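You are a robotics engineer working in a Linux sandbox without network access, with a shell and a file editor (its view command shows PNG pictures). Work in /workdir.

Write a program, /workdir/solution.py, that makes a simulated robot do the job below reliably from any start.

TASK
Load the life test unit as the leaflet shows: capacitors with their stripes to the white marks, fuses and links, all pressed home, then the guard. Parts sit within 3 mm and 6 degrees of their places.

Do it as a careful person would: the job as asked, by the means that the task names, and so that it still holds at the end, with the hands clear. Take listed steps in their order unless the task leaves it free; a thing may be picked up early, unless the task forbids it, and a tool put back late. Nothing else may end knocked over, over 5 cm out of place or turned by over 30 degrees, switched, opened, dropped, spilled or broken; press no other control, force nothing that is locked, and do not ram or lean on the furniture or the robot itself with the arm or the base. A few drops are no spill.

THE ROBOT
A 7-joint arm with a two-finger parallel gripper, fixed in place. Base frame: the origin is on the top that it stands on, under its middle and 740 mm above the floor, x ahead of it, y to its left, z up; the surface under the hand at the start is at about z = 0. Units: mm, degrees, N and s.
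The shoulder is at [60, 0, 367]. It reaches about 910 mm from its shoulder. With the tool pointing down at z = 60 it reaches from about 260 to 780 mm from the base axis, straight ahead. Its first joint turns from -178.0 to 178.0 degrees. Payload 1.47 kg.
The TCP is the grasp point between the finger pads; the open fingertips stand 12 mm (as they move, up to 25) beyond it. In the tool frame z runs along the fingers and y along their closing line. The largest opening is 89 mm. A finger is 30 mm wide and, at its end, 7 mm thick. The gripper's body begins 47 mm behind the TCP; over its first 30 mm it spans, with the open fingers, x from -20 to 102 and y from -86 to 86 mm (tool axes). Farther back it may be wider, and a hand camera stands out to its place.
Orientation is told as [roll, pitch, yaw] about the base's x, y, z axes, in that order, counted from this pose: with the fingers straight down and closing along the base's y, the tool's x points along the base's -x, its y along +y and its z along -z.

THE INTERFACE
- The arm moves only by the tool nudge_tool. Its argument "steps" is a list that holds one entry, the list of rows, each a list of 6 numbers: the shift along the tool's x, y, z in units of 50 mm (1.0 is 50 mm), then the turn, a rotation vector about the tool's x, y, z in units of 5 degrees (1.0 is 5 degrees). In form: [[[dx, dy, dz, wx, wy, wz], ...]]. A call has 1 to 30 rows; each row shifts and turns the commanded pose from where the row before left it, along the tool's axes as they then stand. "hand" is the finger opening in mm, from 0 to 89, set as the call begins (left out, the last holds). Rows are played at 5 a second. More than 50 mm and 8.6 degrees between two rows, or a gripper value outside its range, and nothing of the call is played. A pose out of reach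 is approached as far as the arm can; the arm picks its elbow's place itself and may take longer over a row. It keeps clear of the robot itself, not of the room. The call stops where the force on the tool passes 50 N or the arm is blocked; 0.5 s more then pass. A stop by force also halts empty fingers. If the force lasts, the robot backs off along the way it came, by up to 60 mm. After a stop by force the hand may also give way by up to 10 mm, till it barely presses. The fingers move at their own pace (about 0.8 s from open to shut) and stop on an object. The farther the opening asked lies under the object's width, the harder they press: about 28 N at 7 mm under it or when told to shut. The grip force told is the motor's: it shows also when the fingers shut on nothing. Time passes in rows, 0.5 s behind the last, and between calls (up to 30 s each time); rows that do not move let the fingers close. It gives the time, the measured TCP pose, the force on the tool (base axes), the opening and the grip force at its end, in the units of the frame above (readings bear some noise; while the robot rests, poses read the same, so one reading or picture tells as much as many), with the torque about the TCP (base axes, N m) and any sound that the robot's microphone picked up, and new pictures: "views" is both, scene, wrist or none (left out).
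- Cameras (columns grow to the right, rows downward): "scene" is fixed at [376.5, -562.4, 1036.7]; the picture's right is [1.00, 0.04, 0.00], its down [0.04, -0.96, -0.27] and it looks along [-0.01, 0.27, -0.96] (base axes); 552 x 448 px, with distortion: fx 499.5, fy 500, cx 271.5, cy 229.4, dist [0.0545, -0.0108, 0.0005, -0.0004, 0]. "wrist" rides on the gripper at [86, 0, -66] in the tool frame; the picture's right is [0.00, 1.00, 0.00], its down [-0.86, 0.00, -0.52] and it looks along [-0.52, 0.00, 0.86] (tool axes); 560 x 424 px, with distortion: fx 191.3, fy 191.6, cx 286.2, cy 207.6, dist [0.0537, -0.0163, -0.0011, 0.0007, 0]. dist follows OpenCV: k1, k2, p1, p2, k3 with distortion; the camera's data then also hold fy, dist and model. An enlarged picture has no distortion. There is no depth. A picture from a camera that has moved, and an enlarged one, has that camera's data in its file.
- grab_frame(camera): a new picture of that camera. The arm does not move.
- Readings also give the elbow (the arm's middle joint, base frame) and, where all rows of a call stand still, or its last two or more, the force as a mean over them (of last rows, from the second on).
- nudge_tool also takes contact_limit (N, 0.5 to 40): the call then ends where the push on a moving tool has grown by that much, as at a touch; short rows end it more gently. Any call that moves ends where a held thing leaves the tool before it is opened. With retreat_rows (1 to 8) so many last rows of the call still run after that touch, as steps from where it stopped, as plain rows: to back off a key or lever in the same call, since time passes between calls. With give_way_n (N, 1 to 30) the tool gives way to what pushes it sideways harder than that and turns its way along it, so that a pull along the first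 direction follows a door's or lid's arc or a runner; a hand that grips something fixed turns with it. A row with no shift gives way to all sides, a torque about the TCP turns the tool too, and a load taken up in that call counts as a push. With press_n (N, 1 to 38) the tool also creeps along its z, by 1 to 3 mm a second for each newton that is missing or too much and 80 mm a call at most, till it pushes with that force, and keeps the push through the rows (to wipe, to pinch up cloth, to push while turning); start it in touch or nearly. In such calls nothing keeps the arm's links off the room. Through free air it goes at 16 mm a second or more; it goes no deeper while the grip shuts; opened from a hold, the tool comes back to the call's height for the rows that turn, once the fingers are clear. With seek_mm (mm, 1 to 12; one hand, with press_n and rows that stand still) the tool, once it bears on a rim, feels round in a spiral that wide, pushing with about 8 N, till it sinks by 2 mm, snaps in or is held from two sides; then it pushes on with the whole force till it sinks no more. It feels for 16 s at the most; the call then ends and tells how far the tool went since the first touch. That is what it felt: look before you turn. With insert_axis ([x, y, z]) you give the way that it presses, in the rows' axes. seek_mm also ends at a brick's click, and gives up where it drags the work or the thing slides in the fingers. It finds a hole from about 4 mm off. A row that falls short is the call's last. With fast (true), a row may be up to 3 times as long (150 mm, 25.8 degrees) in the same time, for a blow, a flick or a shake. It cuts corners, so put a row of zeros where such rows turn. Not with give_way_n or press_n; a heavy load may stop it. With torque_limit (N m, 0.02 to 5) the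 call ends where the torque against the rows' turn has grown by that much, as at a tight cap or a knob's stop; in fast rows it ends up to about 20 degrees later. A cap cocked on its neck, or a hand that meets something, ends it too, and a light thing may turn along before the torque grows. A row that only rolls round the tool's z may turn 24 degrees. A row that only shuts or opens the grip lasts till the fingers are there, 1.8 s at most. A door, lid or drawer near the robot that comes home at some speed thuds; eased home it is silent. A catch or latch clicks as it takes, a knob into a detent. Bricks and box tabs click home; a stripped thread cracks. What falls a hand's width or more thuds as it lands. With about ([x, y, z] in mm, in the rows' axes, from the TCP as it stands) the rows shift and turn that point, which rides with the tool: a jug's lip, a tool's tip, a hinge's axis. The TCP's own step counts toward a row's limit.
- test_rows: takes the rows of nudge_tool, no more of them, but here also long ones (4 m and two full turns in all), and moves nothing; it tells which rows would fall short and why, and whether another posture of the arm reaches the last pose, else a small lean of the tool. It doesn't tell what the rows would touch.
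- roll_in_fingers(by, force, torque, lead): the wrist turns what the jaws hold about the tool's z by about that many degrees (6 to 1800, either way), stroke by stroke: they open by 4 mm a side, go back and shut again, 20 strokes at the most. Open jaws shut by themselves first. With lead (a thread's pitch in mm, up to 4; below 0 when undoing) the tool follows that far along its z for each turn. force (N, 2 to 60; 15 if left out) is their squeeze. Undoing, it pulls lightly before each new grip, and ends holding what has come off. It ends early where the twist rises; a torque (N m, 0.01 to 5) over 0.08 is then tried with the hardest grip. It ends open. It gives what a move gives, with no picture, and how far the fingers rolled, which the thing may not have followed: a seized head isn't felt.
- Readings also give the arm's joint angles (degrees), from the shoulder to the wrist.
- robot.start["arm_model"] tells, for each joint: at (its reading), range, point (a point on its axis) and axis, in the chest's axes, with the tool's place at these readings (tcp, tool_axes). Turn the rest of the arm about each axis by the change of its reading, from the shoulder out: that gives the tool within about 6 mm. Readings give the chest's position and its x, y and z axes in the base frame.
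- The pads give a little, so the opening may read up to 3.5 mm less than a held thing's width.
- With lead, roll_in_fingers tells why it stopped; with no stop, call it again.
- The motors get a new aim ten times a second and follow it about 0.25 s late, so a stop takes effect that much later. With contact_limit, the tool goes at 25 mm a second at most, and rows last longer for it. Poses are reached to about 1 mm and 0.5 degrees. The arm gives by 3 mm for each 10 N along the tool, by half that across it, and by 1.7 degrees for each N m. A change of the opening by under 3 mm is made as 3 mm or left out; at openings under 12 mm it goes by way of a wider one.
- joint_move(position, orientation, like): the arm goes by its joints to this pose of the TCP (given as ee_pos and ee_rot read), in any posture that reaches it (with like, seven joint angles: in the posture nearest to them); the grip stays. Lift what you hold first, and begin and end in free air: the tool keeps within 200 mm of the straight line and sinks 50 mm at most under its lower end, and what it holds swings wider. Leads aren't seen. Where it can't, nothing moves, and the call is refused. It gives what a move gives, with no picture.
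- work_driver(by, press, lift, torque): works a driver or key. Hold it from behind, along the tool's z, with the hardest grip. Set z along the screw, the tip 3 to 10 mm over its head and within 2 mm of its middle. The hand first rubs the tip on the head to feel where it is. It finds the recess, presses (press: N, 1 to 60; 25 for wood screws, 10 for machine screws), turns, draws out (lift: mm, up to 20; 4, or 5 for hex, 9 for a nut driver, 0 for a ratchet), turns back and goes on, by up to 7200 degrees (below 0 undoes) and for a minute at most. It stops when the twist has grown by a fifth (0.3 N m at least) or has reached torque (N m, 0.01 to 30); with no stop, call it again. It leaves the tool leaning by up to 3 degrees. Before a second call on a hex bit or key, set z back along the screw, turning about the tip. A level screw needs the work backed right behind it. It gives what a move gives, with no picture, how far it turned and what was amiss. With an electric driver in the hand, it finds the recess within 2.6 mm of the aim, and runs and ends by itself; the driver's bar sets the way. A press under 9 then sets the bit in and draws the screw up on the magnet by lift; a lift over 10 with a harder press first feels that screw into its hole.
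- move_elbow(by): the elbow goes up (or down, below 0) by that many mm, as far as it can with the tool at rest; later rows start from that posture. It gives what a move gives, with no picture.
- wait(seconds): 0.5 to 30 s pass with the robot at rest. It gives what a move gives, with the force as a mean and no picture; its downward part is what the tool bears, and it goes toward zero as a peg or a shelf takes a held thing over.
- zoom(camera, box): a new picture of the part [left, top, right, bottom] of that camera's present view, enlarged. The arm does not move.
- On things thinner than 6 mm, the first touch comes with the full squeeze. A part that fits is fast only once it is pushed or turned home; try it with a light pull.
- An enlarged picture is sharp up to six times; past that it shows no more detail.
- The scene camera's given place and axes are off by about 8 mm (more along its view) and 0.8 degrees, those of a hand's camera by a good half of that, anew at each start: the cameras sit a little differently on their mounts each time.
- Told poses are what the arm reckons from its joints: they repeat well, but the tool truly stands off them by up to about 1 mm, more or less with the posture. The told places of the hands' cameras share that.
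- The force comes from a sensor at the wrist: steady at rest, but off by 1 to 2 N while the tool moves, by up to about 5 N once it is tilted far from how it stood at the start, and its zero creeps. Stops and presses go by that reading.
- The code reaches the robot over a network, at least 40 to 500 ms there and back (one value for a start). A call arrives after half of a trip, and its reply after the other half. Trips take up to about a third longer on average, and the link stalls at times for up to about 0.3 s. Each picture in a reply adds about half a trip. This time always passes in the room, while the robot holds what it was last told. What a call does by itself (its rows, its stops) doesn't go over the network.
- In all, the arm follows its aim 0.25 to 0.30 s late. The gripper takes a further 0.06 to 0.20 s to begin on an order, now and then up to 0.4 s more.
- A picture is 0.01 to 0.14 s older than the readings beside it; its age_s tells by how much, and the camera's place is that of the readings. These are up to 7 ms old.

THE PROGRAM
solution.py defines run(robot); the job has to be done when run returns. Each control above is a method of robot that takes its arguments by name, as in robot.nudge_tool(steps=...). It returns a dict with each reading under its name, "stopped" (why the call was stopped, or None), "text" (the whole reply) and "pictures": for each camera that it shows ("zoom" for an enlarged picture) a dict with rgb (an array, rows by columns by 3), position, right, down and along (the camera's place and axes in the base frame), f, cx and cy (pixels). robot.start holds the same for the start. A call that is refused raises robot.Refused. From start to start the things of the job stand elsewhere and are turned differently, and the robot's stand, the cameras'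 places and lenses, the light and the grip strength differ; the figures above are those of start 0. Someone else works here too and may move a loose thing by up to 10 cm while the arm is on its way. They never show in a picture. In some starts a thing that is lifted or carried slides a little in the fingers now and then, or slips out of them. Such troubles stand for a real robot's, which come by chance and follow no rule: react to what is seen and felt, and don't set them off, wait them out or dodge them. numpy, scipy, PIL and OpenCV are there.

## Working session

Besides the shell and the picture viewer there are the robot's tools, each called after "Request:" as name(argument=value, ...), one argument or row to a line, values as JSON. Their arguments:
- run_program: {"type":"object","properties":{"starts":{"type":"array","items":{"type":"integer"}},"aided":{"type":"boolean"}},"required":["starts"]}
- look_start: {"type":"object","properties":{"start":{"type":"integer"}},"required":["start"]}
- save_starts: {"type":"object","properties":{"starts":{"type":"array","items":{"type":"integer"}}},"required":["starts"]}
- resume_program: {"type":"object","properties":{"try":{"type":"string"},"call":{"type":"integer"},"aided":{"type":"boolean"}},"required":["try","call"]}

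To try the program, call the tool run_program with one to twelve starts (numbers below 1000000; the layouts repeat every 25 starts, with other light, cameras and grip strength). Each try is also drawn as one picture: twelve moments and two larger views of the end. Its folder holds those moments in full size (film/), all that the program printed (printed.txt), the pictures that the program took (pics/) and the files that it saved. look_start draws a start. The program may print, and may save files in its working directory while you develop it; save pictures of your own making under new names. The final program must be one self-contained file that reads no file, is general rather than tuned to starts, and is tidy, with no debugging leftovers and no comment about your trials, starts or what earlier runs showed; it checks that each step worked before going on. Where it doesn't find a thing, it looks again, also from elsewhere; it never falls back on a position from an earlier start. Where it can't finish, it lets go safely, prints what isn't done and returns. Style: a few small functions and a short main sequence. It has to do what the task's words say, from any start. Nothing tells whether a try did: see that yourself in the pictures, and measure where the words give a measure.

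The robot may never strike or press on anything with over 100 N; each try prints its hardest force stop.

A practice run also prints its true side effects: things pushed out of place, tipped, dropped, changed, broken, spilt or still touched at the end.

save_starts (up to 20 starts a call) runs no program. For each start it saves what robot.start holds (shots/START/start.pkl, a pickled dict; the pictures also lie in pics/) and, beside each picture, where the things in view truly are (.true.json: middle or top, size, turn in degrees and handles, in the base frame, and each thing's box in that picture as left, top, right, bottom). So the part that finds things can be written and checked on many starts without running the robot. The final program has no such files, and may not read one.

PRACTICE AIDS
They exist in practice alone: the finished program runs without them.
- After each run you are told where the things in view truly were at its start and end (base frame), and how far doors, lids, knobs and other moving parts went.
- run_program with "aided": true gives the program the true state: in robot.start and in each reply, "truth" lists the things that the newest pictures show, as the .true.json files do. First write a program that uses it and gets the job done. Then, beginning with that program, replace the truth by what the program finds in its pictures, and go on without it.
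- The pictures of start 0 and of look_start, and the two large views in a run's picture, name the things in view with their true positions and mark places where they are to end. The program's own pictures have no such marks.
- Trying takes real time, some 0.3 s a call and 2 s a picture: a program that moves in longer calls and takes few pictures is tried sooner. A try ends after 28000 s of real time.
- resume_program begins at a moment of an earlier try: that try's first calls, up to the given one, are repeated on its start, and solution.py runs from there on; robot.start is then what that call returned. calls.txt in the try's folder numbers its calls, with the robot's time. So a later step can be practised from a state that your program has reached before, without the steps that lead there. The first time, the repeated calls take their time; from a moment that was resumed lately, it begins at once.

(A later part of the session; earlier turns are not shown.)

```bash
cd /workdir; cat src/a_geometry.py src/b_things.py src/c_arm.py
```

```text
"""Load the life test unit: capacitors, fuses, links, then the guard.

All lengths are in mm. Poses are 4 x 4 matrices; most helpers also take stacks of them.
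"""
from collections import namedtuple
from contextlib import suppress
from copy import copy
from functools import cache

import cv2
import numpy as np
from scipy.optimize import least_squares
from scipy.spatial import ConvexHull
from scipy.spatial.transform import Rotation


class Setback(Exception):
    """A step did not work; the caller may look again and try anew."""


class Moved(Setback):
    """The part is not quite where it was measured."""


# ---------------------------------------------------------------- poses and solids

DOWN = np.diag([-1.0, 1.0, -1.0])
UP = np.array([0.0, 0.0, 1.0])
RANDOM = np.random.default_rng(0)


def pose(R=np.eye(3), p=(0, 0, 0)):
    R, p = np.asarray(R, float), np.asarray(p, float)
    T = np.zeros(np.broadcast_shapes(R.shape[:-2], p.shape[:-1]) + (4, 4))
    T[..., :3, :3], T[..., :3, 3], T[..., 3, 3] = R, p, 1
    return T


def shift(x=0.0, y=0.0, z=0.0):
    return pose(p=np.stack(np.broadcast_arrays(x, y, z), -1))


def rotation(vector):
    vector = np.asarray(vector, float)
    return Rotation.from_rotvec(vector.reshape(-1, 3)).as_matrix().reshape(vector.shape + (3,))


def turn(axis, degrees):
    return pose(rotation(np.radians(degrees)[..., None] * np.eye(3)["xyz".index(axis)]))


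def twist(v):
    """The pose for a shift (mm) and a rotation vector (degrees)."""
    return pose(rotation(np.radians(v[..., 3:])), v[..., :3])


def untwist(T):
    vector = Rotation.from_matrix(T[..., :3, :3].reshape(-1, 3, 3)).as_rotvec(degrees=True)
    return np.concatenate([T[..., :3, 3], vector.reshape(T.shape[:-2] + (3,))], -1)


def inverse(T):
    R = np.swapaxes(T[..., :3, :3], -1, -2)
    return pose(R, -(R @ T[..., :3, 3:])[..., 0])


def apply(T, points):
    """Carry n x 3 points by one pose, or by each of a stack of poses."""
    return np.asarray(points, float) @ np.swapaxes(T[..., :3, :3], -1, -2) + T[..., None, :3, 3]


def flat(x, y, yaw, z=0.0):
    return shift(x, y, z) @ turn("z", yaw)


def heading(T):
    return np.degrees(np.arctan2(T[..., 1, 0], T[..., 0, 0]))


def norm(v):
    return np.sqrt((np.asarray(v, float) ** 2).sum(-1))


def ramp(values, zero, one):
    return np.clip((values - zero) / (one - zero), 0, 1).astype(np.float32)


def apart(A, B):
    """Distance (mm) and angle (degrees) between two poses."""
    d = untwist(inverse(A) @ B)
    return norm(d[..., :3]), norm(d[..., 3:])


def grid(*axes):
    return np.stack(np.meshgrid(*axes, indexing="ij"), -1).reshape(-1, len(axes)).astype(float)


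def circle(radius, z, degrees=np.arange(0, 360, 11.25)):
    a = np.radians(degrees)
    return np.c_[radius * np.sin(a), -radius * np.cos(a), z + 0 * a]


Solid = namedtuple("Solid", "pose half round")


def block(frame, x, y, length, width, low, high, round=False):
    """An upright box, or a cylinder, in the given frame."""
    return Solid(frame @ shift(x, y, (low + high) / 2), np.array([length, width, high - low]) / 2, round)


def distance(solid, points):
    q = (points - solid.pose[:3, 3]) @ solid.pose[:3, :3]
    if solid.round:
        q = np.stack([np.hypot(q[..., 0], q[..., 1]), q[..., 2]], -1)
    q = np.abs(q) - solid.half[int(solid.round):]
    return norm(np.maximum(q, 0)) + np.minimum(q.max(-1), 0)


def clearance(centres, radii, solids, far=40.0):
    """The least gap between each set of spheres and the solids, counted up to `far`."""
    sets = centres.reshape((-1,) + centres.shape[-2:])
    gap = np.full(len(sets), far)
    middle = sets.mean(1)
    reach = (norm(sets - middle[:, None]) + radii).max(1)
    for solid in solids:
        near = np.flatnonzero(distance(solid, middle) - reach < gap)
        gap[near] = np.minimum(gap[near], (distance(solid, sets[near]) - radii).min(-1))
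    return gap.reshape(centres.shape[:-2])


# ---------------------------------------------------------------- the things of the job

# A part's frame lies in the middle of its body: z up as fitted, x across, the stripe towards -y.
Kind = namedtuple("Kind", "colour family size pin_length bevel")
BLUE = Kind("blue", "capacitor", (30, 30, 40), 6, 1.3)
BROWN = Kind("brown", "capacitor", (25, 25, 32), 6, 1.3)
YELLOW = Kind("yellow", "fuse", (28.8, 8.8, 20.8), 11.2, 1.0)
RED = Kind("red", "fuse", (28.8, 8.8, 20.8), 11.2, 1.0)
ORANGE = Kind("orange", "fuse", (28.8, 8.8, 20.8), 11.2, 1.0)
LINK = Kind("white", "link", (30, 11.2, 22), 12, 2.0)
GUARD = Kind("red", "guard", (50, 13, 23), 0, 1.3)
KINDS = [GUARD, BLUE, BROWN, YELLOW, RED, ORANGE, LINK]

# The sockets in the leaflet's order: kind, place on the unit, height of the seat above the table.
Socket = namedtuple("Socket", "kind x y z")
SOCKETS = [Socket(BLUE, -58, 56, 36), Socket(BROWN, 0, 56, 36), Socket(BLUE, 58, 56, 36),
           Socket(BROWN, -58, 6, 36), Socket(BLUE, 0, 6, 36), Socket(BROWN, 58, 6, 36),
           Socket(YELLOW, -58, -48, 42), Socket(RED, 0, -48, 42), Socket(ORANGE, 58, -48, 42),
           Socket(LINK, -29, -82, 42), Socket(LINK, 29, -82, 42)]
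BOARD_TOP, PCB_TOP, COLLAR_TOP, TAB_TOP, RING_TOP, SLOT_TOP = 12.0, 36.0, 47.0, 47.0, 20.0, 25.0
RINGS = [(-295, -30, 32), (-235, -30, 27), (-175, -30, 32), (-295, 60, 27), (-235, 60, 32), (-175, 60, 27)]
SLOTS = [(175, -25, 36, 13), (235, -25, 36, 13), (295, -25, 36, 13), (190, -80, 35, 16), (260, -80, 35, 16)]
GUARD_DROP, GUARD_Y = 60.5, 31
LEAFLET_SIZE, LEAFLET_LEAN = (420, 305), 30

ROOM = [block(np.eye(4), 0, 0, 4000, 4000, -200, 0)]
CLUTTER = [block(np.eye(4), 0, 0, 4000, 4000, -200, 62)]
STAND = [block(np.eye(4), 0, 45, 280, 352, 75, 100), block(np.eye(4), 0, 0, 214, 214, 0, 75, True),
         block(np.eye(4), 60, 0, 130, 130, 100, 420, True), block(np.eye(4), -80, 165, 110, 110, 100, 1500, True)]


def name_of(kind):
    return f"{kind.colour} {kind.family}" if kind.family in ("capacitor", "fuse") else kind.family


def kit_solids(kit):
    return ([block(kit, 0, 0, 700, 320, 0, BOARD_TOP)]
            + [block(kit, x, y, d, d, 0, RING_TOP, True) for x, y, d in RINGS]
            + [block(kit, x, y, a, b, 0, SLOT_TOP) for x, y, a, b in SLOTS])


def unit_solids(unit):
    solids = [block(unit, 0, 0, 230, 200, 0, PCB_TOP)]
    for kind, x, y, z in SOCKETS:
        if kind.family == "capacitor":
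            solids.append(block(unit, x, y, kind.size[0] + 8, kind.size[0] + 8, 0, COLLAR_TOP, True))
        else:
            solids.append(block(unit, x, y, 37, 18, 0, z))
    for sx, sy in grid([-1, 1], [-1, 1]):
        solids += [block(unit, 84 * sx, GUARD_Y + 56.5 * sy, 17, 6, 0, TAB_TOP),
                   block(unit, 98 * sx, GUARD_Y + 40 * sy, 6, 17, 0, TAB_TOP)]
    return solids


def leaflet_solids(foot):
    """`foot` lies at the middle of the leaflet's lower edge, with y towards its back."""
    width, height = LEAFLET_SIZE
    return [block(foot @ turn("x", -LEAFLET_LEAN), 0, 60, width + 20, 126, -20, height + 8)]


def part_solids(kind, T):
    width, depth, height = kind.size
    if kind is GUARD:
        return [block(T, 0, 0, width, depth, -12, 12), block(T, 0, 0, 190, 108, -GUARD_DROP, -11)]
    pins = (12, 12) if kind.family == "capacitor" else (24, 4)
    return [block(T, 0, 0, width, depth, -height / 2, height / 2, kind.family == "capacitor"),
            block(T, 0, 0, *pins, -height / 2 - kind.pin_length, -height / 2)]


def seat(unit, socket):
    """The pose of a part that is pressed home in this socket."""
    return unit @ shift(socket.x, socket.y, socket.z + socket.kind.size[2] / 2)


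def guard_seats(unit):
    """The poses of the guard's handle, either way round, when it stands between its tabs."""
    return unit @ flat(0, GUARD_Y, np.array([0, 180]), PCB_TOP + GUARD_DROP)


# ---------------------------------------------------------------- the arm and its hand

def fingertip(opening):
    """How far the fingertips stand beyond the TCP; they swing on 55 mm links."""
    return np.sqrt(55.0 ** 2 - (opening / 2 - 9) ** 2) - 29.3


def finger_spheres(opening, shut_to=None):
    """Spheres (x, y, z, radius) that cover both fingers while they shut from one opening to another."""
    spheres = []
    for width in {opening, opening if shut_to is None else shut_to}:
        pad = [(x, y, z, 1.5) for x, y, z in grid(np.linspace(-14.5, 14.5, 7), [1.5, 5.5], [-1.5, -6])]
        back = [(x, 7, z, 7) for x, z in grid([-9, 0, 9], [-17, -26, -35, -46])]
        edge = [(x, y, z, 2) for x, y, z in grid([-14, 14], [2, 12], [-12, -19, -27, -37])]
        link = [(0, 14 + 7.5 * i, -47 - 6.5 * i, 8) for i in range(5)]
        finger = np.array(pad + back + edge + link) + [0, width / 2, fingertip(width), 0]
        spheres += [finger, finger * [1, -1, 1, 1]]
    return np.concatenate(spheres)


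PALM = np.array([(x * (14 + 0.12 * (-59 - z)), y, z, 13) for x, y, z in
                 grid([-1, 1], [-39, -20, 0, 20, 39], [-59, -78, -98, -120, -142])]
                + [(-47, y, z, 8) for y, z in grid([-9, 9], [-87, -98, -110])]
                + [(0, 0, -168, 48), (0, -44, -162, 12), (93, 0, -84, 21), (72, 0, -101, 9), (57, 0, -113, 9)])


def hand_spheres(opening, shut_to=None):
    return np.concatenate([finger_spheres(opening, shut_to), PALM])


def gap_of(spheres, T, solids):
    return clearance(apply(T, spheres[:, :3]), spheres[:, 3], solids)


class Arm:
    """Kinematics from robot.start['arm_model']; joint angles are in degrees."""

    def __init__(self, start):
        model = start["arm_model"]
        chest = pose(np.transpose(start["chest axes"]), start["chest position"])
        self.zero, self.limits = np.array(model["at"]), np.array(model["range"]).T
        self.points = apply(chest, model["point"])
        self.axes = np.array(model["axis"]) @ chest[:3, :3].T
        self.axes /= norm(self.axes)[:, None]
        self.tool = tool_pose(start)
        shoulder, _, _, elbow, wrist, _, flange = self.points
        fore = self.axes[4] * np.sign(self.axes[4] @ (elbow - wrist))
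        back = self.axes[6] * np.sign(self.axes[6] @ (flange - self.tool[:3, 3]))
        self.links = ([(2, shoulder + (elbow - shoulder) * s, 65) for s in (0.45, 0.7, 1)]
                      + [(3, (elbow + wrist + 240 * fore) / 2, 62)]
                      + [(4, wrist + s * fore, 50) for s in (240, 180, 120, 60)] + [(4, wrist, 52)]
                      + [(5, flange + s * back, 47) for s in (50, 90, 125)] + [(4, wrist - 62 * self.axes[5], 44)])
        self.radii = np.array([link[2] for link in self.links], float)

    def chain(self, q):
        """The motion of each link since the start, for a stack of postures."""
        R = rotation(np.radians(q - self.zero)[..., None] * self.axes)
        steps = pose(R, self.points - (R @ self.points[..., None])[..., 0])
        for i in range(1, 7):
            steps[:, i] = steps[:, i - 1] @ steps[:, i]
        return steps

    def forward(self, q):
        return self.chain(q)[:, 6] @ self.tool

    def solve(self, targets, q, rounds=45):
        """Damped least squares from the postures q; also tells which of them arrived."""
        q = np.array(q, float)
        low, high = self.limits[0] + 7, self.limits[1] - 7
        low[3], high[3] = 24, 164
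        for step in range(rounds + 1):
            chain = self.chain(q)
            T = chain[:, 6] @ self.tool
            spin = untwist(targets @ inverse(T))[:, 3:]
            error = np.concatenate([targets[..., :3, 3] - T[:, :3, 3], 4 * spin], 1)
            if step == rounds or norm(error).max() < 0.1:
                break
            axes = (chain[..., :3, :3] @ self.axes[..., None])[..., 0]
            points = (chain[..., :3, :3] @ self.points[..., None])[..., 0] + chain[..., :3, 3]
            J = np.concatenate([np.radians(np.cross(axes, T[:, None, :3, 3] - points)), 4 * axes], 2)
            J[((q <= low) & ((J @ error[..., None])[..., 0] < 0)) | ((q >= high) & ((J @ error[..., None])[..., 0] > 0))] = 0
            change = (J @ np.linalg.solve(np.swapaxes(J, 1, 2) @ J + 0.05 * np.eye(6), error[..., None]))[..., 0]
            q += change / np.maximum(1, np.abs(change).max(1, keepdims=True) / 25)
            if step < rounds // 2 and rounds > 20:
                q[:, ::2] = (q[:, ::2] + 180) % 360 - 180
                q[:, 1::2] = np.clip(q[:, 1::2], low[1::2], high[1::2])
            else:
                q = np.clip(q, low, high)
        return q, norm(error) < 1.0

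    def room(self, q, solids):
        """The least gap between the arm's links and the solids, its stand or its own hand."""
        chain = self.chain(q)
        centres = np.stack([apply(chain[:, i], [c])[:, 0] for i, c, _ in self.links], 1)
        palm = apply(chain[:, 6] @ self.tool, [(0, 0, -100), (93, 0, -84), (0, 0, -10), (0, 0, -230)])
        own = norm(palm[:, :, None] - centres[:, None, :4]) - self.radii[:4] - np.array([60, 25, 50, 50])[:, None]
        camera = norm(palm[:, 1:2] - centres[:, 4:9]) - self.radii[4:9] - 22
        return np.min([clearance(centres[:, 1:], self.radii[1:], solids + STAND), own.min((1, 2)), camera.min(1)], 0)

    def postures(self, targets, solids, near):
        """For each target the handiest clear posture, and its cost (infinite where there is none)."""
        seeds = np.array([(-0.7 * a, 25, a, 105, b, c, 0) for a, b, c in
                          [(0, 0, 50), (0, 80, 70), (0, -80, 70), (0, 0, -30), (0, 0, 130),
                           (60, -40, 70), (-60, 40, 70), (0, 170, 40)]], float)
        wrist = apply(targets, [(0, 0, -250)])[:, 0] - self.points[0]
        near = np.broadcast_to(near, (len(targets), 7))[:, None]
        q = np.concatenate([np.tile(seeds, (len(targets), 1, 1)), near], 1)
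        q[:, :-1, 0] += np.degrees(np.arctan2(wrist[:, 1], wrist[:, 0]))[:, None]
        q, each, near = q.reshape(-1, 7), np.repeat(targets, q.shape[1], 0), np.repeat(near[:, 0], q.shape[1], 0)
        q[:, 6] = (q[:, 6] + heading(inverse(self.forward(q)) @ each) + 180) % 360 - 180
        q, arrived = self.solve(each, q)
        room = self.room(q, solids)
        margin = np.minimum(q - self.limits[0], self.limits[1] - q)
        cost = (np.abs(q - near).max(1) / 150 + np.abs(q[:, 2]) / 90 + (np.maximum(25 - margin, 0) / 12).sum(1)
                + (40 - room) / 15 + 2 * ramp(q[:, 3], 50, 20) + 3 * ramp(q[:, 3], 153, 165) + ramp(np.abs(q[:, 4]), 120, 180))
        cost = np.where(arrived & (room > 6), cost, np.inf).reshape(len(targets), -1)
        best = cost.argmin(1)
        return q.reshape(len(targets), -1, 7)[np.arange(len(targets)), best], cost.min(1)

    def gaps(self, q, spheres, solids):
        """The least gap round the arm and round the spheres that ride on its tool."""
        return np.minimum(self.room(q, solids), gap_of(spheres, self.forward(q), solids + STAND))

    def route(self, start, goal, spheres, solids):
        """Postures to pass so that straight runs of the joints keep clear; the goal comes last."""
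        def gaps(q):
            return self.gaps(q, spheres, solids)

        def clear(a, b):
            steps = np.linspace(0, 1, int(np.abs(b - a).max() / 2.5) + 3)[:, None]
            q = a + (b - a) * steps
            ends = norm(self.forward(q)[:, None, :3, 3] - places)
            return (gaps(q) > np.minimum(22, (slack + 0.2 * ends).min(1))).all()

        places = self.forward(np.array([start, goal]))[:, :3, 3]
        slack = np.minimum(gaps(np.array([start, goal])), 22) - 4
        if slack[1] < -5:
            raise Setback("the goal of the move is not in free air")
        if clear(start, goal):
            return [goal]
        ends = np.array([start, goal])
        lifted = [self.solve(shift(z=rise) @ self.forward(ends), ends, 20)[0] for rise in (60, 140, 240)]
        firsts, lasts = [start] + [q[0] for q in lifted], [goal] + [q[1] for q in lifted]
        pairs = sorted(((i, j) for i in range(4) for j in range(4)), key=sum)[1:]
        for i, j in pairs:
            if clear(firsts[i], lasts[j]) and clear(start, firsts[i]) and clear(lasts[j], goal):
                return [firsts[i]][:i] + [lasts[j]][:j] + [goal]
        vias = (start + goal) / 2 + RANDOM.normal(size=(300, 7)) * [30, 25, 30, 25, 50, 35, 20] + [0, -20, 0, -10, 0, 0, 0]
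        vias = np.clip(vias, self.limits[0] + 25, self.limits[1] - 25)
        for via in vias[gaps(vias) > 39][:25]:
            ups = [next((i for i in range(4) if clear(q[i], via) and clear(q[0], q[i])), None) for q in (firsts, lasts)]
            if None not in ups:
                return [firsts[ups[0]]][:ups[0]] + [via] + [lasts[ups[1]]][:ups[1]] + [goal]
        raise Setback("no clear way for the arm")


def tool_pose(reading):
    return pose(Rotation.from_euler("xyz", reading["ee_rot"], degrees=True).as_matrix() @ DOWN, reading["ee_pos"])


class Hand:
    """The robot's controls, in terms of poses."""

    def __init__(self, robot):
        self.robot, self.reading, self.arm = robot, robot.start, Arm(robot.start)
        self.aim, self.load = self.pose, np.zeros((0, 4))

    def call(self, control, **arguments):
        try:
            reply = getattr(self.robot, control)(**arguments)
        except self.robot.Refused as refusal:
            raise Setback(f"{control} was refused: {refusal}") from None
        if "ee_pos" in reply:
            self.reading = reply
        return reply

    @property
    def pose(self):
        return tool_pose(self.reading)

    @property
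    def joints(self):
        return np.array(self.reading["joint angles"])

    @property
    def width(self):
        return self.reading["width"]

    @property
    def spheres(self):
        return np.concatenate([hand_spheres(self.width), self.load])

    @property
    def wrench(self):
        return np.r_[self.reading["ft_force"], self.reading["wrist_torque"]]

    def rest(self):
        self.call("wait", seconds=0.5)
        return self.wrench

    def grip(self, opening):
        self.call("nudge_tool", steps=[[[0] * 6]], hand=float(opening))

    def step(self, target):
        """Move the aim a little, whatever the force, and stay there for a steady reading."""
        row = untwist(inverse(self.aim) @ target) / [50, 50, 50, 5, 5, 5]
        stopped = self.call("nudge_tool", steps=[[row.tolist()] + [[0] * 6] * 2])["stopped"]
        self.aim = self.pose if stopped else target
        return stopped

    def line(self, target, pace=20.0, **options):
        """Go straight to the target by `pace` mm a row; tells why it stopped, if it did."""
        way = untwist(inverse(self.aim) @ target)
        count = int(max(norm(way[:3]) / pace, norm(way[3:]) / 5)) + 1
        shifts = way[:3] / count @ rotation(np.radians(way[3:]) * np.arange(count)[:, None] / count)
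        rows = np.c_[shifts / 50, np.tile(way[3:] / count / 5, (count, 1))].tolist()
        for first in range(0, count, 30):
            stopped = self.call("nudge_tool", steps=[rows[first:first + 30]], **options)["stopped"]
            if stopped:
                self.aim = self.pose
                return stopped
        self.aim = target
        return None

    def travel(self, target, solids, posture=None):
        """Go by the joints to a pose in free air, round whatever is in the way."""
        if posture is None:
            (posture,), (cost,) = self.arm.postures(target[None], solids, self.joints)
            if not np.isfinite(cost):
                raise Setback("the pose is out of reach")
        for via in self.arm.route(self.joints, posture, self.spheres, solids):
            for q in self.legs(self.joints, via):
                self.swing(q, target if np.array_equal(q, posture) else None)

    def swing(self, q, target=None, splits=3):
        """One joint_move; where it is refused, the same way is tried in halves."""
        T = self.arm.forward(q[None])[0] if target is None else target
        angles = Rotation.from_matrix(T[:3, :3] @ DOWN).as_euler("xyz", degrees=True)
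        try:
            reply = self.call("joint_move", position=T[:3, 3].tolist(), orientation=angles.tolist(), like=q.tolist())
        except Setback as setback:
            note("refused", setback, self.joints.round(), q.round(), self.pose, T)
            if not splits:
                raise
            self.swing((self.joints + q) / 2, None, splits - 1)
            return self.swing(q, target, splits - 1)
        self.aim = self.pose if reply["stopped"] else T
        if reply["stopped"]:
            raise Setback(f"the arm was stopped on its way: {reply['stopped']}")

    def legs(self, a, b):
        """Split a run of the joints till each piece is nearly straight, as joint_move wants it."""
        steps = np.linspace(0, 1, 11)[:, None]
        way = self.arm.forward(a + (b - a) * steps)[:, :3, 3]
        bulge = norm(way - (way[0] + (way[-1] - way[0]) * steps)).max()
        if bulge < 130 and way[:, 2].min() > min(way[0, 2], way[-1, 2]) - 30:
            return [b]
        return self.legs(a, (a + b) / 2) + self.legs((a + b) / 2, b)
```

```bash
cd /workdir; cat src/d_camera.py src/e_bench.py
```

```text
# ---------------------------------------------------------------- cameras

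class View:
    """A picture with its camera; `mount` corrects the told place and `gains` the colour cast."""

    def __init__(self, picture, mount=np.eye(4), gains=1.0):
        axes = np.c_[picture["right"], picture["down"], picture["along"]]
        self.told = pose(Rotation.from_matrix(axes).as_matrix(), picture["position"])
        self.pose = self.told @ mount
        self.rgb = (picture["rgb"] * np.float32(gains)).astype(np.float32)
        self.f, self.centre = picture["f"], np.array([picture["cx"], picture["cy"]])
        self.bend = picture.get("dist", (0.0, 0.0))[:2]
        self.size = np.array(self.rgb.shape[1::-1])

    def depth(self, points):
        return (points - self.pose[:3, 3]) @ self.pose[:3, 2]

    def project(self, points):
        q = (np.asarray(points, float) - self.pose[:3, 3]) @ self.pose[:3, :3]
        u = q[..., :2] / np.maximum(q[..., 2:], 1.0)
        r2 = np.minimum((u * u).sum(-1, keepdims=True), 3.0)
        return u * (1 + self.bend[0] * r2 + self.bend[1] * r2 * r2) * self.f + self.centre

    def at_height(self, pixel, z):
        ray = self.pose[:3, :3] @ np.append((pixel - self.centre) / self.f, 1)
        return self.pose[:3, 3] + ray * (z - self.pose[2, 3]) / ray[2]

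    def shows(self, pixels, border=0):
        return ((pixels >= border) & (pixels <= self.size - 1 - border)).all(-1)

    def plan(self, frame, half, scale, image=None):
        """The picture laid out flat on the frame's x-y plane, with columns along x and rows along y."""
        x, y = (np.arange(-round(h * scale), round(h * scale) + 1) / scale for h in half)
        points = frame[:3, 3] + x[None, :, None] * frame[:3, 0] + y[:, None, None] * frame[:3, 1]
        return sample(self.rgb if image is None else image, self.project(points))


def sample(image, pixels):
    """The image's values at these pixels; zero outside it."""
    count = pixels.size // 2
    places = np.zeros((count // 1000 + 1, 1000, 2), np.float32)
    places.reshape(-1, 2)[:count] = np.clip(pixels.reshape(-1, 2), -9, 9999)
    values = cv2.remap(image, places, None, cv2.INTER_LINEAR)
    return values.reshape((-1,) + image.shape[2:])[:count].reshape(pixels.shape[:-1] + image.shape[2:])


def blur(image, sigma):
    return cv2.GaussianBlur(np.asarray(image, np.float32), (0, 0), float(sigma))


def tints(rgb):
    """Redness and blueness against green, free of the brightness, and the brightness itself."""
    logs = np.log(rgb + 8)
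    return logs[..., 0] - logs[..., 1], logs[..., 2] - logs[..., 1], rgb.max(-1)


def shade(rgb, name):
    """How much each pixel, from 0 to 1, has the colour of this material."""
    red, blue, light = tints(rgb)
    rules = {"pcb": lambda: ramp(red, -0.15, -0.35) * ramp(blue, 0.0, -0.12),
             "wood": lambda: ramp(red - blue, 0.2, 0.35) * ramp(red, 0.45, 0.3) * ramp(blue, -0.9, -0.7) * ramp(red, -0.1, 0),
             "table": lambda: ramp(blue - red, 0.25, 0.5) * ramp(blue, 0.05, 0.2),
             "white": lambda: ramp(np.abs(red - blue), 0.3, 0.15) * ramp(np.abs(red), 0.25, 0.12) * ramp(light, 70, 110),
             "metal": lambda: ramp(np.abs(red - blue), 0.3, 0.12) * ramp(np.abs(red), 0.25, 0.12),
             "gold": lambda: ramp(blue, -0.35, -0.5) * ramp(red, 0.45, 0.33),
             "blue": lambda: (ramp(blue - red, 0, 0.3) * ramp(blue, 0, 0.12) + ramp(blue - red, 0.7, 1.2)) / 2,
             "brown": lambda: ramp(red, 0.19, 0.27) * ramp(red, 0.75, 0.6) * ramp(blue, -0.6, -0.45) * ramp(light, 220, 170),
             "yellow": lambda: ramp(blue, -0.36, -0.55) * ramp(red, 0.38, 0.28),
             "orange": lambda: ramp(red, 0.24, 0.36) * ramp(red, 0.9, 0.75) * ramp(light / 500 - blue, 0.62, 0.76),
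             "red": lambda: ramp(red, 0.25, 0.6) * ramp(blue + 0.45 * red, -0.05, 0.1)}
    return rules[name]() * ramp(light, 15, 30)


class Eye:
    """Takes pictures and knows where the hand must stand for them."""

    def __init__(self, hand):
        self.hand, self.mount, self.gains = hand, np.eye(4), 1.0
        self.lens = View(hand.robot.start["pictures"]["wrist"])
        self.on_tool = inverse(hand.pose) @ self.lens.told

    def scene(self):
        return View(self.hand.call("grab_frame", camera="scene")["pictures"]["scene"])

    def snap(self, point, span):
        """An enlarged wrist picture that shows about `span` mm round the point."""
        self.lens.pose = self.hand.pose @ self.on_tool @ self.mount
        height = np.clip(span * self.lens.f / max(self.lens.depth(point), 30), self.lens.size[1] / 6, self.lens.size[1] / 1.25)
        half = self.lens.size / self.lens.size[1] * height / 2
        middle = np.clip(self.lens.project(point), half, self.lens.size - half)
        box = np.r_[middle - half, middle + half].tolist()
        return View(self.hand.call("zoom", camera="wrist", box=box)["pictures"]["zoom"], self.mount, self.gains)

    def tool_at(self, view):
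        """The tool's pose when the picture was taken."""
        return view.told @ inverse(self.on_tool)

    def stations(self, point, sights, ranges, lifts=(8, 20)):
        """Tool poses that show the point along each line of sight, clear above the fingers, at any roll."""
        poses = []
        for sight in sights:
            side = np.cross(sight, [1, 0.01, 0])
            frame = pose(np.c_[side / norm(side), np.cross(sight, side) / norm(side), sight], point)
            for roll, far, lift in grid(np.arange(0, 360, 30), ranges, lifts):
                poses.append(frame @ shift(z=-far) @ turn("z", roll) @ turn("x", -lift) @ inverse(self.on_tool))
        return np.array(poses)

    def look(self, point, span, sights, ranges, solids, wish=None):
        """Picture the point from the handiest station that is clear and has a free line of sight."""
        hand, poses = self.hand, self.stations(point, sights, ranges)
        lenses = (poses @ self.on_tool)[:, :3, 3]
        lines = point + (lenses - point)[:, None] * np.linspace(0.2, 1, 17)[:, None]
        free = (gap_of(hand.spheres, poses, solids + STAND + CLUTTER) > 24) & (clearance(lines, np.zeros(17), solids + STAND) > 8)
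        poses = poses[free]
        effort = apart(hand.pose, poses)[1] / 200 + (1 + poses[:, 2, 2]) * 2 + (0 if wish is None else wish(poses))
        order = np.argsort(effort)
        for batch in np.array_split(order, len(order) // 60 + 1):
            if not len(batch):
                break
            postures, costs = hand.arm.postures(poses[batch], solids, hand.joints)
            for i in np.argsort(costs + effort[batch])[:min(3, np.isfinite(costs).sum())]:
                try:
                    hand.travel(poses[batch[i]], solids + CLUTTER, postures[i])
                except Setback:
                    continue
                hand.rest()
                return self.snap(point, span)
        raise Setback("no place to look from")


def sight(lean, bearing):
    """A line of sight that looks down, `lean` degrees off the vertical, towards the bearing."""
    return (turn("z", bearing) @ turn("y", -lean))[:3, :3] @ -UP


def sights_round(*leans, step=45):
    return [sight(lean, bearing) for lean in leans for bearing in (range(0, 360, step) if lean else [0])]


# ---------------------------------------------------------------- finding the unit, the board and the leaflet

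def drawing(half, scale, shapes):
    """A template from (x, y, length, width, value) rectangles; a width of 0 makes a disc."""
    x, y = np.meshgrid(*(np.arange(-round(h * scale), round(h * scale) + 1) / scale for h in half))
    image = np.zeros(x.shape, np.float32)
    for cx, cy, length, width, value in shapes:
        inset = (np.minimum(length / 2 - np.abs(x - cx), width / 2 - np.abs(y - cy)) if width
                 else length / 2 - np.hypot(x - cx, y - cy))
        image += (value - image) * np.clip(inset * scale + 0.5, 0, 1)
    return image


def peak(scores):
    """The best score and its place, in pixels from the middle."""
    row, column = np.unravel_index(scores.argmax(), scores.shape)
    place = np.array([column, row], float)
    if 0 < row < scores.shape[0] - 1 and 0 < column < scores.shape[1] - 1:
        for axis, (a, b, c) in enumerate([scores[row, column - 1:column + 2], scores[row - 1:row + 2, column]]):
            place[axis] += (a - c) / (2 * min(a - 2 * b + c, -1e-9))
    return scores.max(), place - (np.array(scores.shape[::-1]) - 1) / 2


def mosaic(views, images, frame, half, scale):
    """The mean of the views' images, laid out flat on the frame."""
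    cover = sum(view.plan(frame, half, scale, np.ones(image.shape, np.float32)) for view, image in zip(views, images))
    return sum(view.plan(frame, half, scale, image) for view, image in zip(views, images)) / np.maximum(cover, 1)


def search_plan(views, layers, half, scale, guess, radius, yaws):
    """Where on the bench the (material, height, shapes) layers fit best; returns a score up to 1 and the frame."""
    smooth = [blur(view.rgb, max(0.5, 0.4 * view.f / max(view.depth(guess[:3, 3]), 200) / scale)) for view in views]
    prepared = [([shade(rgb, name) for rgb in smooth], z, drawing(half, scale, shapes)) for name, z, shapes in layers]
    full = sum(np.maximum(template, 0).sum() for _, _, template in prepared)
    best = (-np.inf, guess)
    for yaw in yaws:
        frame = guess @ turn("z", yaw)
        scores = sum(cv2.matchTemplate(mosaic(views, masks, frame @ shift(z=z), np.add(half, radius), scale),
                                       template, cv2.TM_CCORR) for masks, z, template in prepared)
        score, place = peak(scores / full)
        if score > best[0]:
            best = (score, frame @ shift(*place / scale))
    return best


def search_unit(view, guess, radius, yaws=np.arange(0, 360, 6)):
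    pcb = [(0, 0, 270, 240, -1), (0, 0, 228, 198, 1)] + [(s.x, s.y, 37, 18, -1) for s in SOCKETS[6:]]
    layers = [("pcb", PCB_TOP, pcb)] + [(s.kind.colour, s.z, [(s.x, s.y, 36, 17, 10)]) for s in SOCKETS[6:9]]
    _, frame = search_plan([view], layers, (135, 120), 0.2, guess, radius, yaws)
    return search_plan([view], layers, (135, 120), 0.7, frame, 12, np.arange(-5, 5.1, 1))


def search_kit(views, guess, radius=220, yaws=np.arange(0, 360, 3)):
    outline = [(0, 0, 760, 380, -1), (0, 0, 700, 320, 1), (0, 0, 330, 320, 0.3), (243, 85, 200, 130, 0)]
    holders = [(x, y, d, 0, 6) for x, y, d in RINGS] + [(*slot, 6) for slot in SLOTS]
    layers = [("wood", BOARD_TOP, outline), ("table", 0, [(0, 0, 760, 380, 1), (0, 0, 700, 320, -1)]),
              ("white", 22, holders)]
    _, frame = search_plan(views, layers, (380, 190), 0.15, guess, radius, yaws)
    return search_plan(views, layers, (380, 190), 0.5, frame, 15, np.arange(-3, 3.1, 0.5))


Landmark = namedtuple("Landmark", "point half shapes")


def socket_landmarks(socket):
    kind, x, y, z = socket
    if kind.family == "capacitor":
        holes = [shape for dy in (-5, 5) for shape in [(0, dy, 4.4, 0, 1), (0, dy, 2.6, 0, -1)]]
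        return [Landmark((x, y, z), (4, 9), holes),
                Landmark((x, y - kind.size[0] / 2 - 3.2, COLLAR_TOP), (8, 3.5), [(0, 0, 10.6, 3.2, 1)])]
    if kind.family == "fuse":
        return [Landmark((x, y, z - 1), (21, 12), [(0, 0, 36.6, 17.6, 1)])]
    return [Landmark((x, y, z), (15, 5), [shape for dx in (-9.5, 9.5) for shape in [(dx, 0, 6.8, 0, 1), (dx, 0, 5, 0, 0)]])]


def holder_landmarks():
    return ([Landmark((x, y, RING_TOP), (11.5, 11.5), [(0, 0, d, 0, 1), (0, 0, 16, 0, 0)]) for x, y, d in RINGS]
            + [Landmark((x, y, SLOT_TOP), (16, b / 2 - 1), [(0, 0, a, b, 1), (0, 0, 26, b - 10, 0)]) for x, y, a, b in SLOTS])


def spot(view, frame, landmarks, radius, scale=5):
    """The landmarks that show within `radius` of their places, and their pixels."""
    points, pixels = [], []
    for point, half, shapes in landmarks:
        patch = frame @ shift(*point)
        if not view.shows(view.project(apply(patch, grid([-half[0], half[0]], [-half[1], half[1]], [0]))), 3).all():
            continue
        plan = view.plan(patch, np.add(half, radius), scale)
        grey = plan[..., 0] if half[0] > 20 else plan[..., 2] if half[0] > 11 else plan.mean(2)
        score, place = peak(cv2.matchTemplate(grey, blur(drawing(half, scale, shapes), 0.3 * scale), cv2.TM_CCOEFF_NORMED))
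        if score > 0.62 and np.abs(place).max() < radius * scale - 1:
            points.append(point)
            pixels.append(view.project(apply(patch, [(*place / scale, 0)])[0]))
    return np.reshape(points, (-1, 3)), np.reshape(pixels, (-1, 2))


def align(views, frame, landmarks, radii, least=4):
    """Move a frame on the bench till its landmarks fall on what the views show."""
    for radius in radii:
        found = [(view, *spot(view, frame, landmarks, radius)) for view in views]
        points = np.concatenate([p for _, p, _ in found])
        if len(points) < least:
            raise Setback("too few landmarks are in sight")
        seen = np.array([view.at_height(u, p[2]) for view, ps, us in found for p, u in zip(ps, us)])
        fit = least_squares(lambda v: np.r_[(apply(frame @ flat(*v), points) - seen)[:, :2].ravel(), 0.2 * v[2]],
                            np.zeros(3), loss="soft_l1", f_scale=0.3)
        frame = frame @ flat(*fit.x)
    if (norm(fit.fun[:-1].reshape(-1, 2)) < 1.2).sum() < least:
        raise Setback("the landmarks do not agree")
    return frame


def calibrate(views, unit):
    """From several views of the unit: the wrist camera's true seat on the hand, and the unit's frame."""
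    landmarks = [mark for socket in SOCKETS for mark in socket_landmarks(socket)]
    frames = [search_unit(view, unit, 40, np.arange(-6, 7, 3))[1] for view in views]
    state = np.zeros(12)

    def unpack(v):
        return twist(v[:6]), unit @ twist(v[6:])

    def errors(v):
        mount, frame = unpack(v)
        rows = [v * [0.08, 0.08, 0.08, 0.4, 0.4, 0.4, 0, 0, 1, 1, 1, 0]]
        for view, (points, pixels) in zip(views, found):
            view.pose = view.told @ mount
            rows.append((view.project(apply(frame, points)) - pixels).ravel())
        return np.concatenate(rows)

    for radius in (4, 2.5, 1.5):
        found = [spot(view, frame, landmarks, radius) for view, frame in zip(views, frames)]
        state = least_squares(errors, state, loss="soft_l1", f_scale=0.5).x
        misfit = np.abs(errors(state)[12:])
        frames = [unpack(state)[1]] * len(views)
    if sum(len(points) >= 6 for points, _ in found) < 3 or np.median(misfit) > 0.8:
        raise Setback("the wrist camera could not be calibrated on the unit")
    marks = apply(frames[0], [socket_landmarks(socket)[1].point for socket in SOCKETS[:6]])
    white = np.concatenate([sample(view.rgb, view.project(marks)) for view in views])
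    white = white[white.min(1) > 60]
    return *unpack(state), np.median(white[:, 1:2] / white, 0)


def search_leaflet(views, kit):
    """The leaflet stands behind the board; its pale sheet is matched in its own leaning plane."""
    width, height = LEAFLET_SIZE
    masks = [2 * shade(blur(view.rgb, 1.5), "white") - shade(view.rgb, "table") for view in views]
    rim = np.linspace(-1, 1, 15)
    edge = np.array([(width / 2 * s, 0, 0, 0, 0, 1) for s in np.r_[rim, rim]]
                    + [(width / 2 * side, 0, height * 0.3 * (1 + s), -side, 0, 0) for s in rim for side in (-1, 1)])

    def scores(states, band):
        sheets = kit @ flat(*states.T) @ turn("x", -LEAFLET_LEAN)
        inner, outer = (apply(sheets, edge[:, :3] + sign * band * edge[:, 3:]) for sign in (1, -1))
        total = 0
        for view, mask in zip(views, masks):
            a, b = view.project(inner), view.project(outer)
            total = total + ((sample(mask, a) - sample(mask, b)) * (view.shows(a) & view.shows(b))).mean(1)
        return total / len(views)

    states = grid(np.arange(-260, 261, 14), np.arange(170, 361, 7), np.arange(-24, 25, 3))
    for band, spread in ((9, 0), (6, 4), (4, 2), (3, 1)):
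        states = states + RANDOM.normal(size=states.shape) * [1.5, 1, 0.3] * spread
        score = scores(states, band)
        states = np.repeat(states[np.argsort(-score)[:15]], 40, 0)
    return score.max(), kit @ flat(*states[0])


def silhouettes(view, solids, margin=0.0):
    """An image that is 1 where these solids stand in the view."""
    image = np.zeros(view.rgb.shape[:2], np.float32)
    for solid in solids:
        corners = np.vstack([circle(1, z) for z in (-1, 1)]) if solid.round else grid(*[np.linspace(-1, 1, 7)] * 3)
        points = apply(solid.pose, corners * (solid.half + margin))
        points = points[view.depth(points) > 30]
        if len(points) > 3:
            cv2.fillConvexPoly(image, cv2.convexHull(view.project(points).round().astype(np.int32)), 1.0)
    return image


def part_mask(view, kind, kit):
    """The pixels of this kind's colour; off the board a blue one has to be bluer than the table, and not in shade."""
    smooth = blur(view.rgb, 0.8)
    mask = shade(smooth, kind.colour)
    if kind is not BLUE:
        return mask
    board, (red, blue, light) = silhouettes(view, kit_solids(kit)[:1], -2), tints(smooth)
    table = (mask > 0.4) * (1 - board)
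    usual_tint, usual_light = (blur(image * table, 25) / (blur(table, 25) + 1e-3) for image in (blue - red, light))
    return np.where(board > 0, ramp(mask, 0.2, 0.6), ramp(blue - red - usual_tint, 0.08, 0.3) * ramp(light - usual_light, -60, -30))


def spot_parts(views, kind, kit, height, others):
    """Places near the board that look like a part of this kind, best first; `others` are left out."""
    frame, half, scale = kit @ shift(0, 40, height), (520, 300), 0.5
    size = {"capacitor": kind.size[0] + 2, "guard": 26}.get(kind.family, 22)
    core, rim = drawing((40, 40), scale, [(0, 0, size, 0, 1)]), drawing((40, 40), scale, [(0, 0, 78, 0, 1), (0, 0, 56, 0, 0)])
    total = cover = best = 0
    for view in views:
        shown = 1 - silhouettes(view, others, 1.5)
        mask, seen = (view.plan(frame, half, scale, image) for image in (part_mask(view, kind, kit) * shown, shown))
        inner, outer, known, round_known = (cv2.filter2D(image, -1, kernel / kernel.sum(), borderType=cv2.BORDER_CONSTANT)
                                            for image in (mask, seen) for kernel in (core, rim))
        score = inner - outer / np.maximum(round_known, 0.3) * known
        if kind is LINK:
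            gold = blur(view.plan(frame, half, scale, shade(view.rgb, "gold") * shown), 2)
            score *= 0.6 + 0.6 * ramp(cv2.dilate(gold, np.ones((21, 21))), 0.02, 0.12)
        total, cover, best = total + score, cover + known, np.maximum(best, score)
    scores = blur((total / np.maximum(cover, 1) + best) / 2, 1)
    rows, columns = np.nonzero((scores == cv2.dilate(scores, np.ones((13, 13)))) & (scores > 0.08))
    places = apply(frame, np.c_[columns / scale - half[0], rows / scale - half[1], 0 * rows])
    scores = scores[rows, columns] * (1 - 0.6 * ramp(distance(kit_solids(kit)[0], places * [1, 1, 0]), 30, 60))
    return places[np.argsort(-scores)]
```

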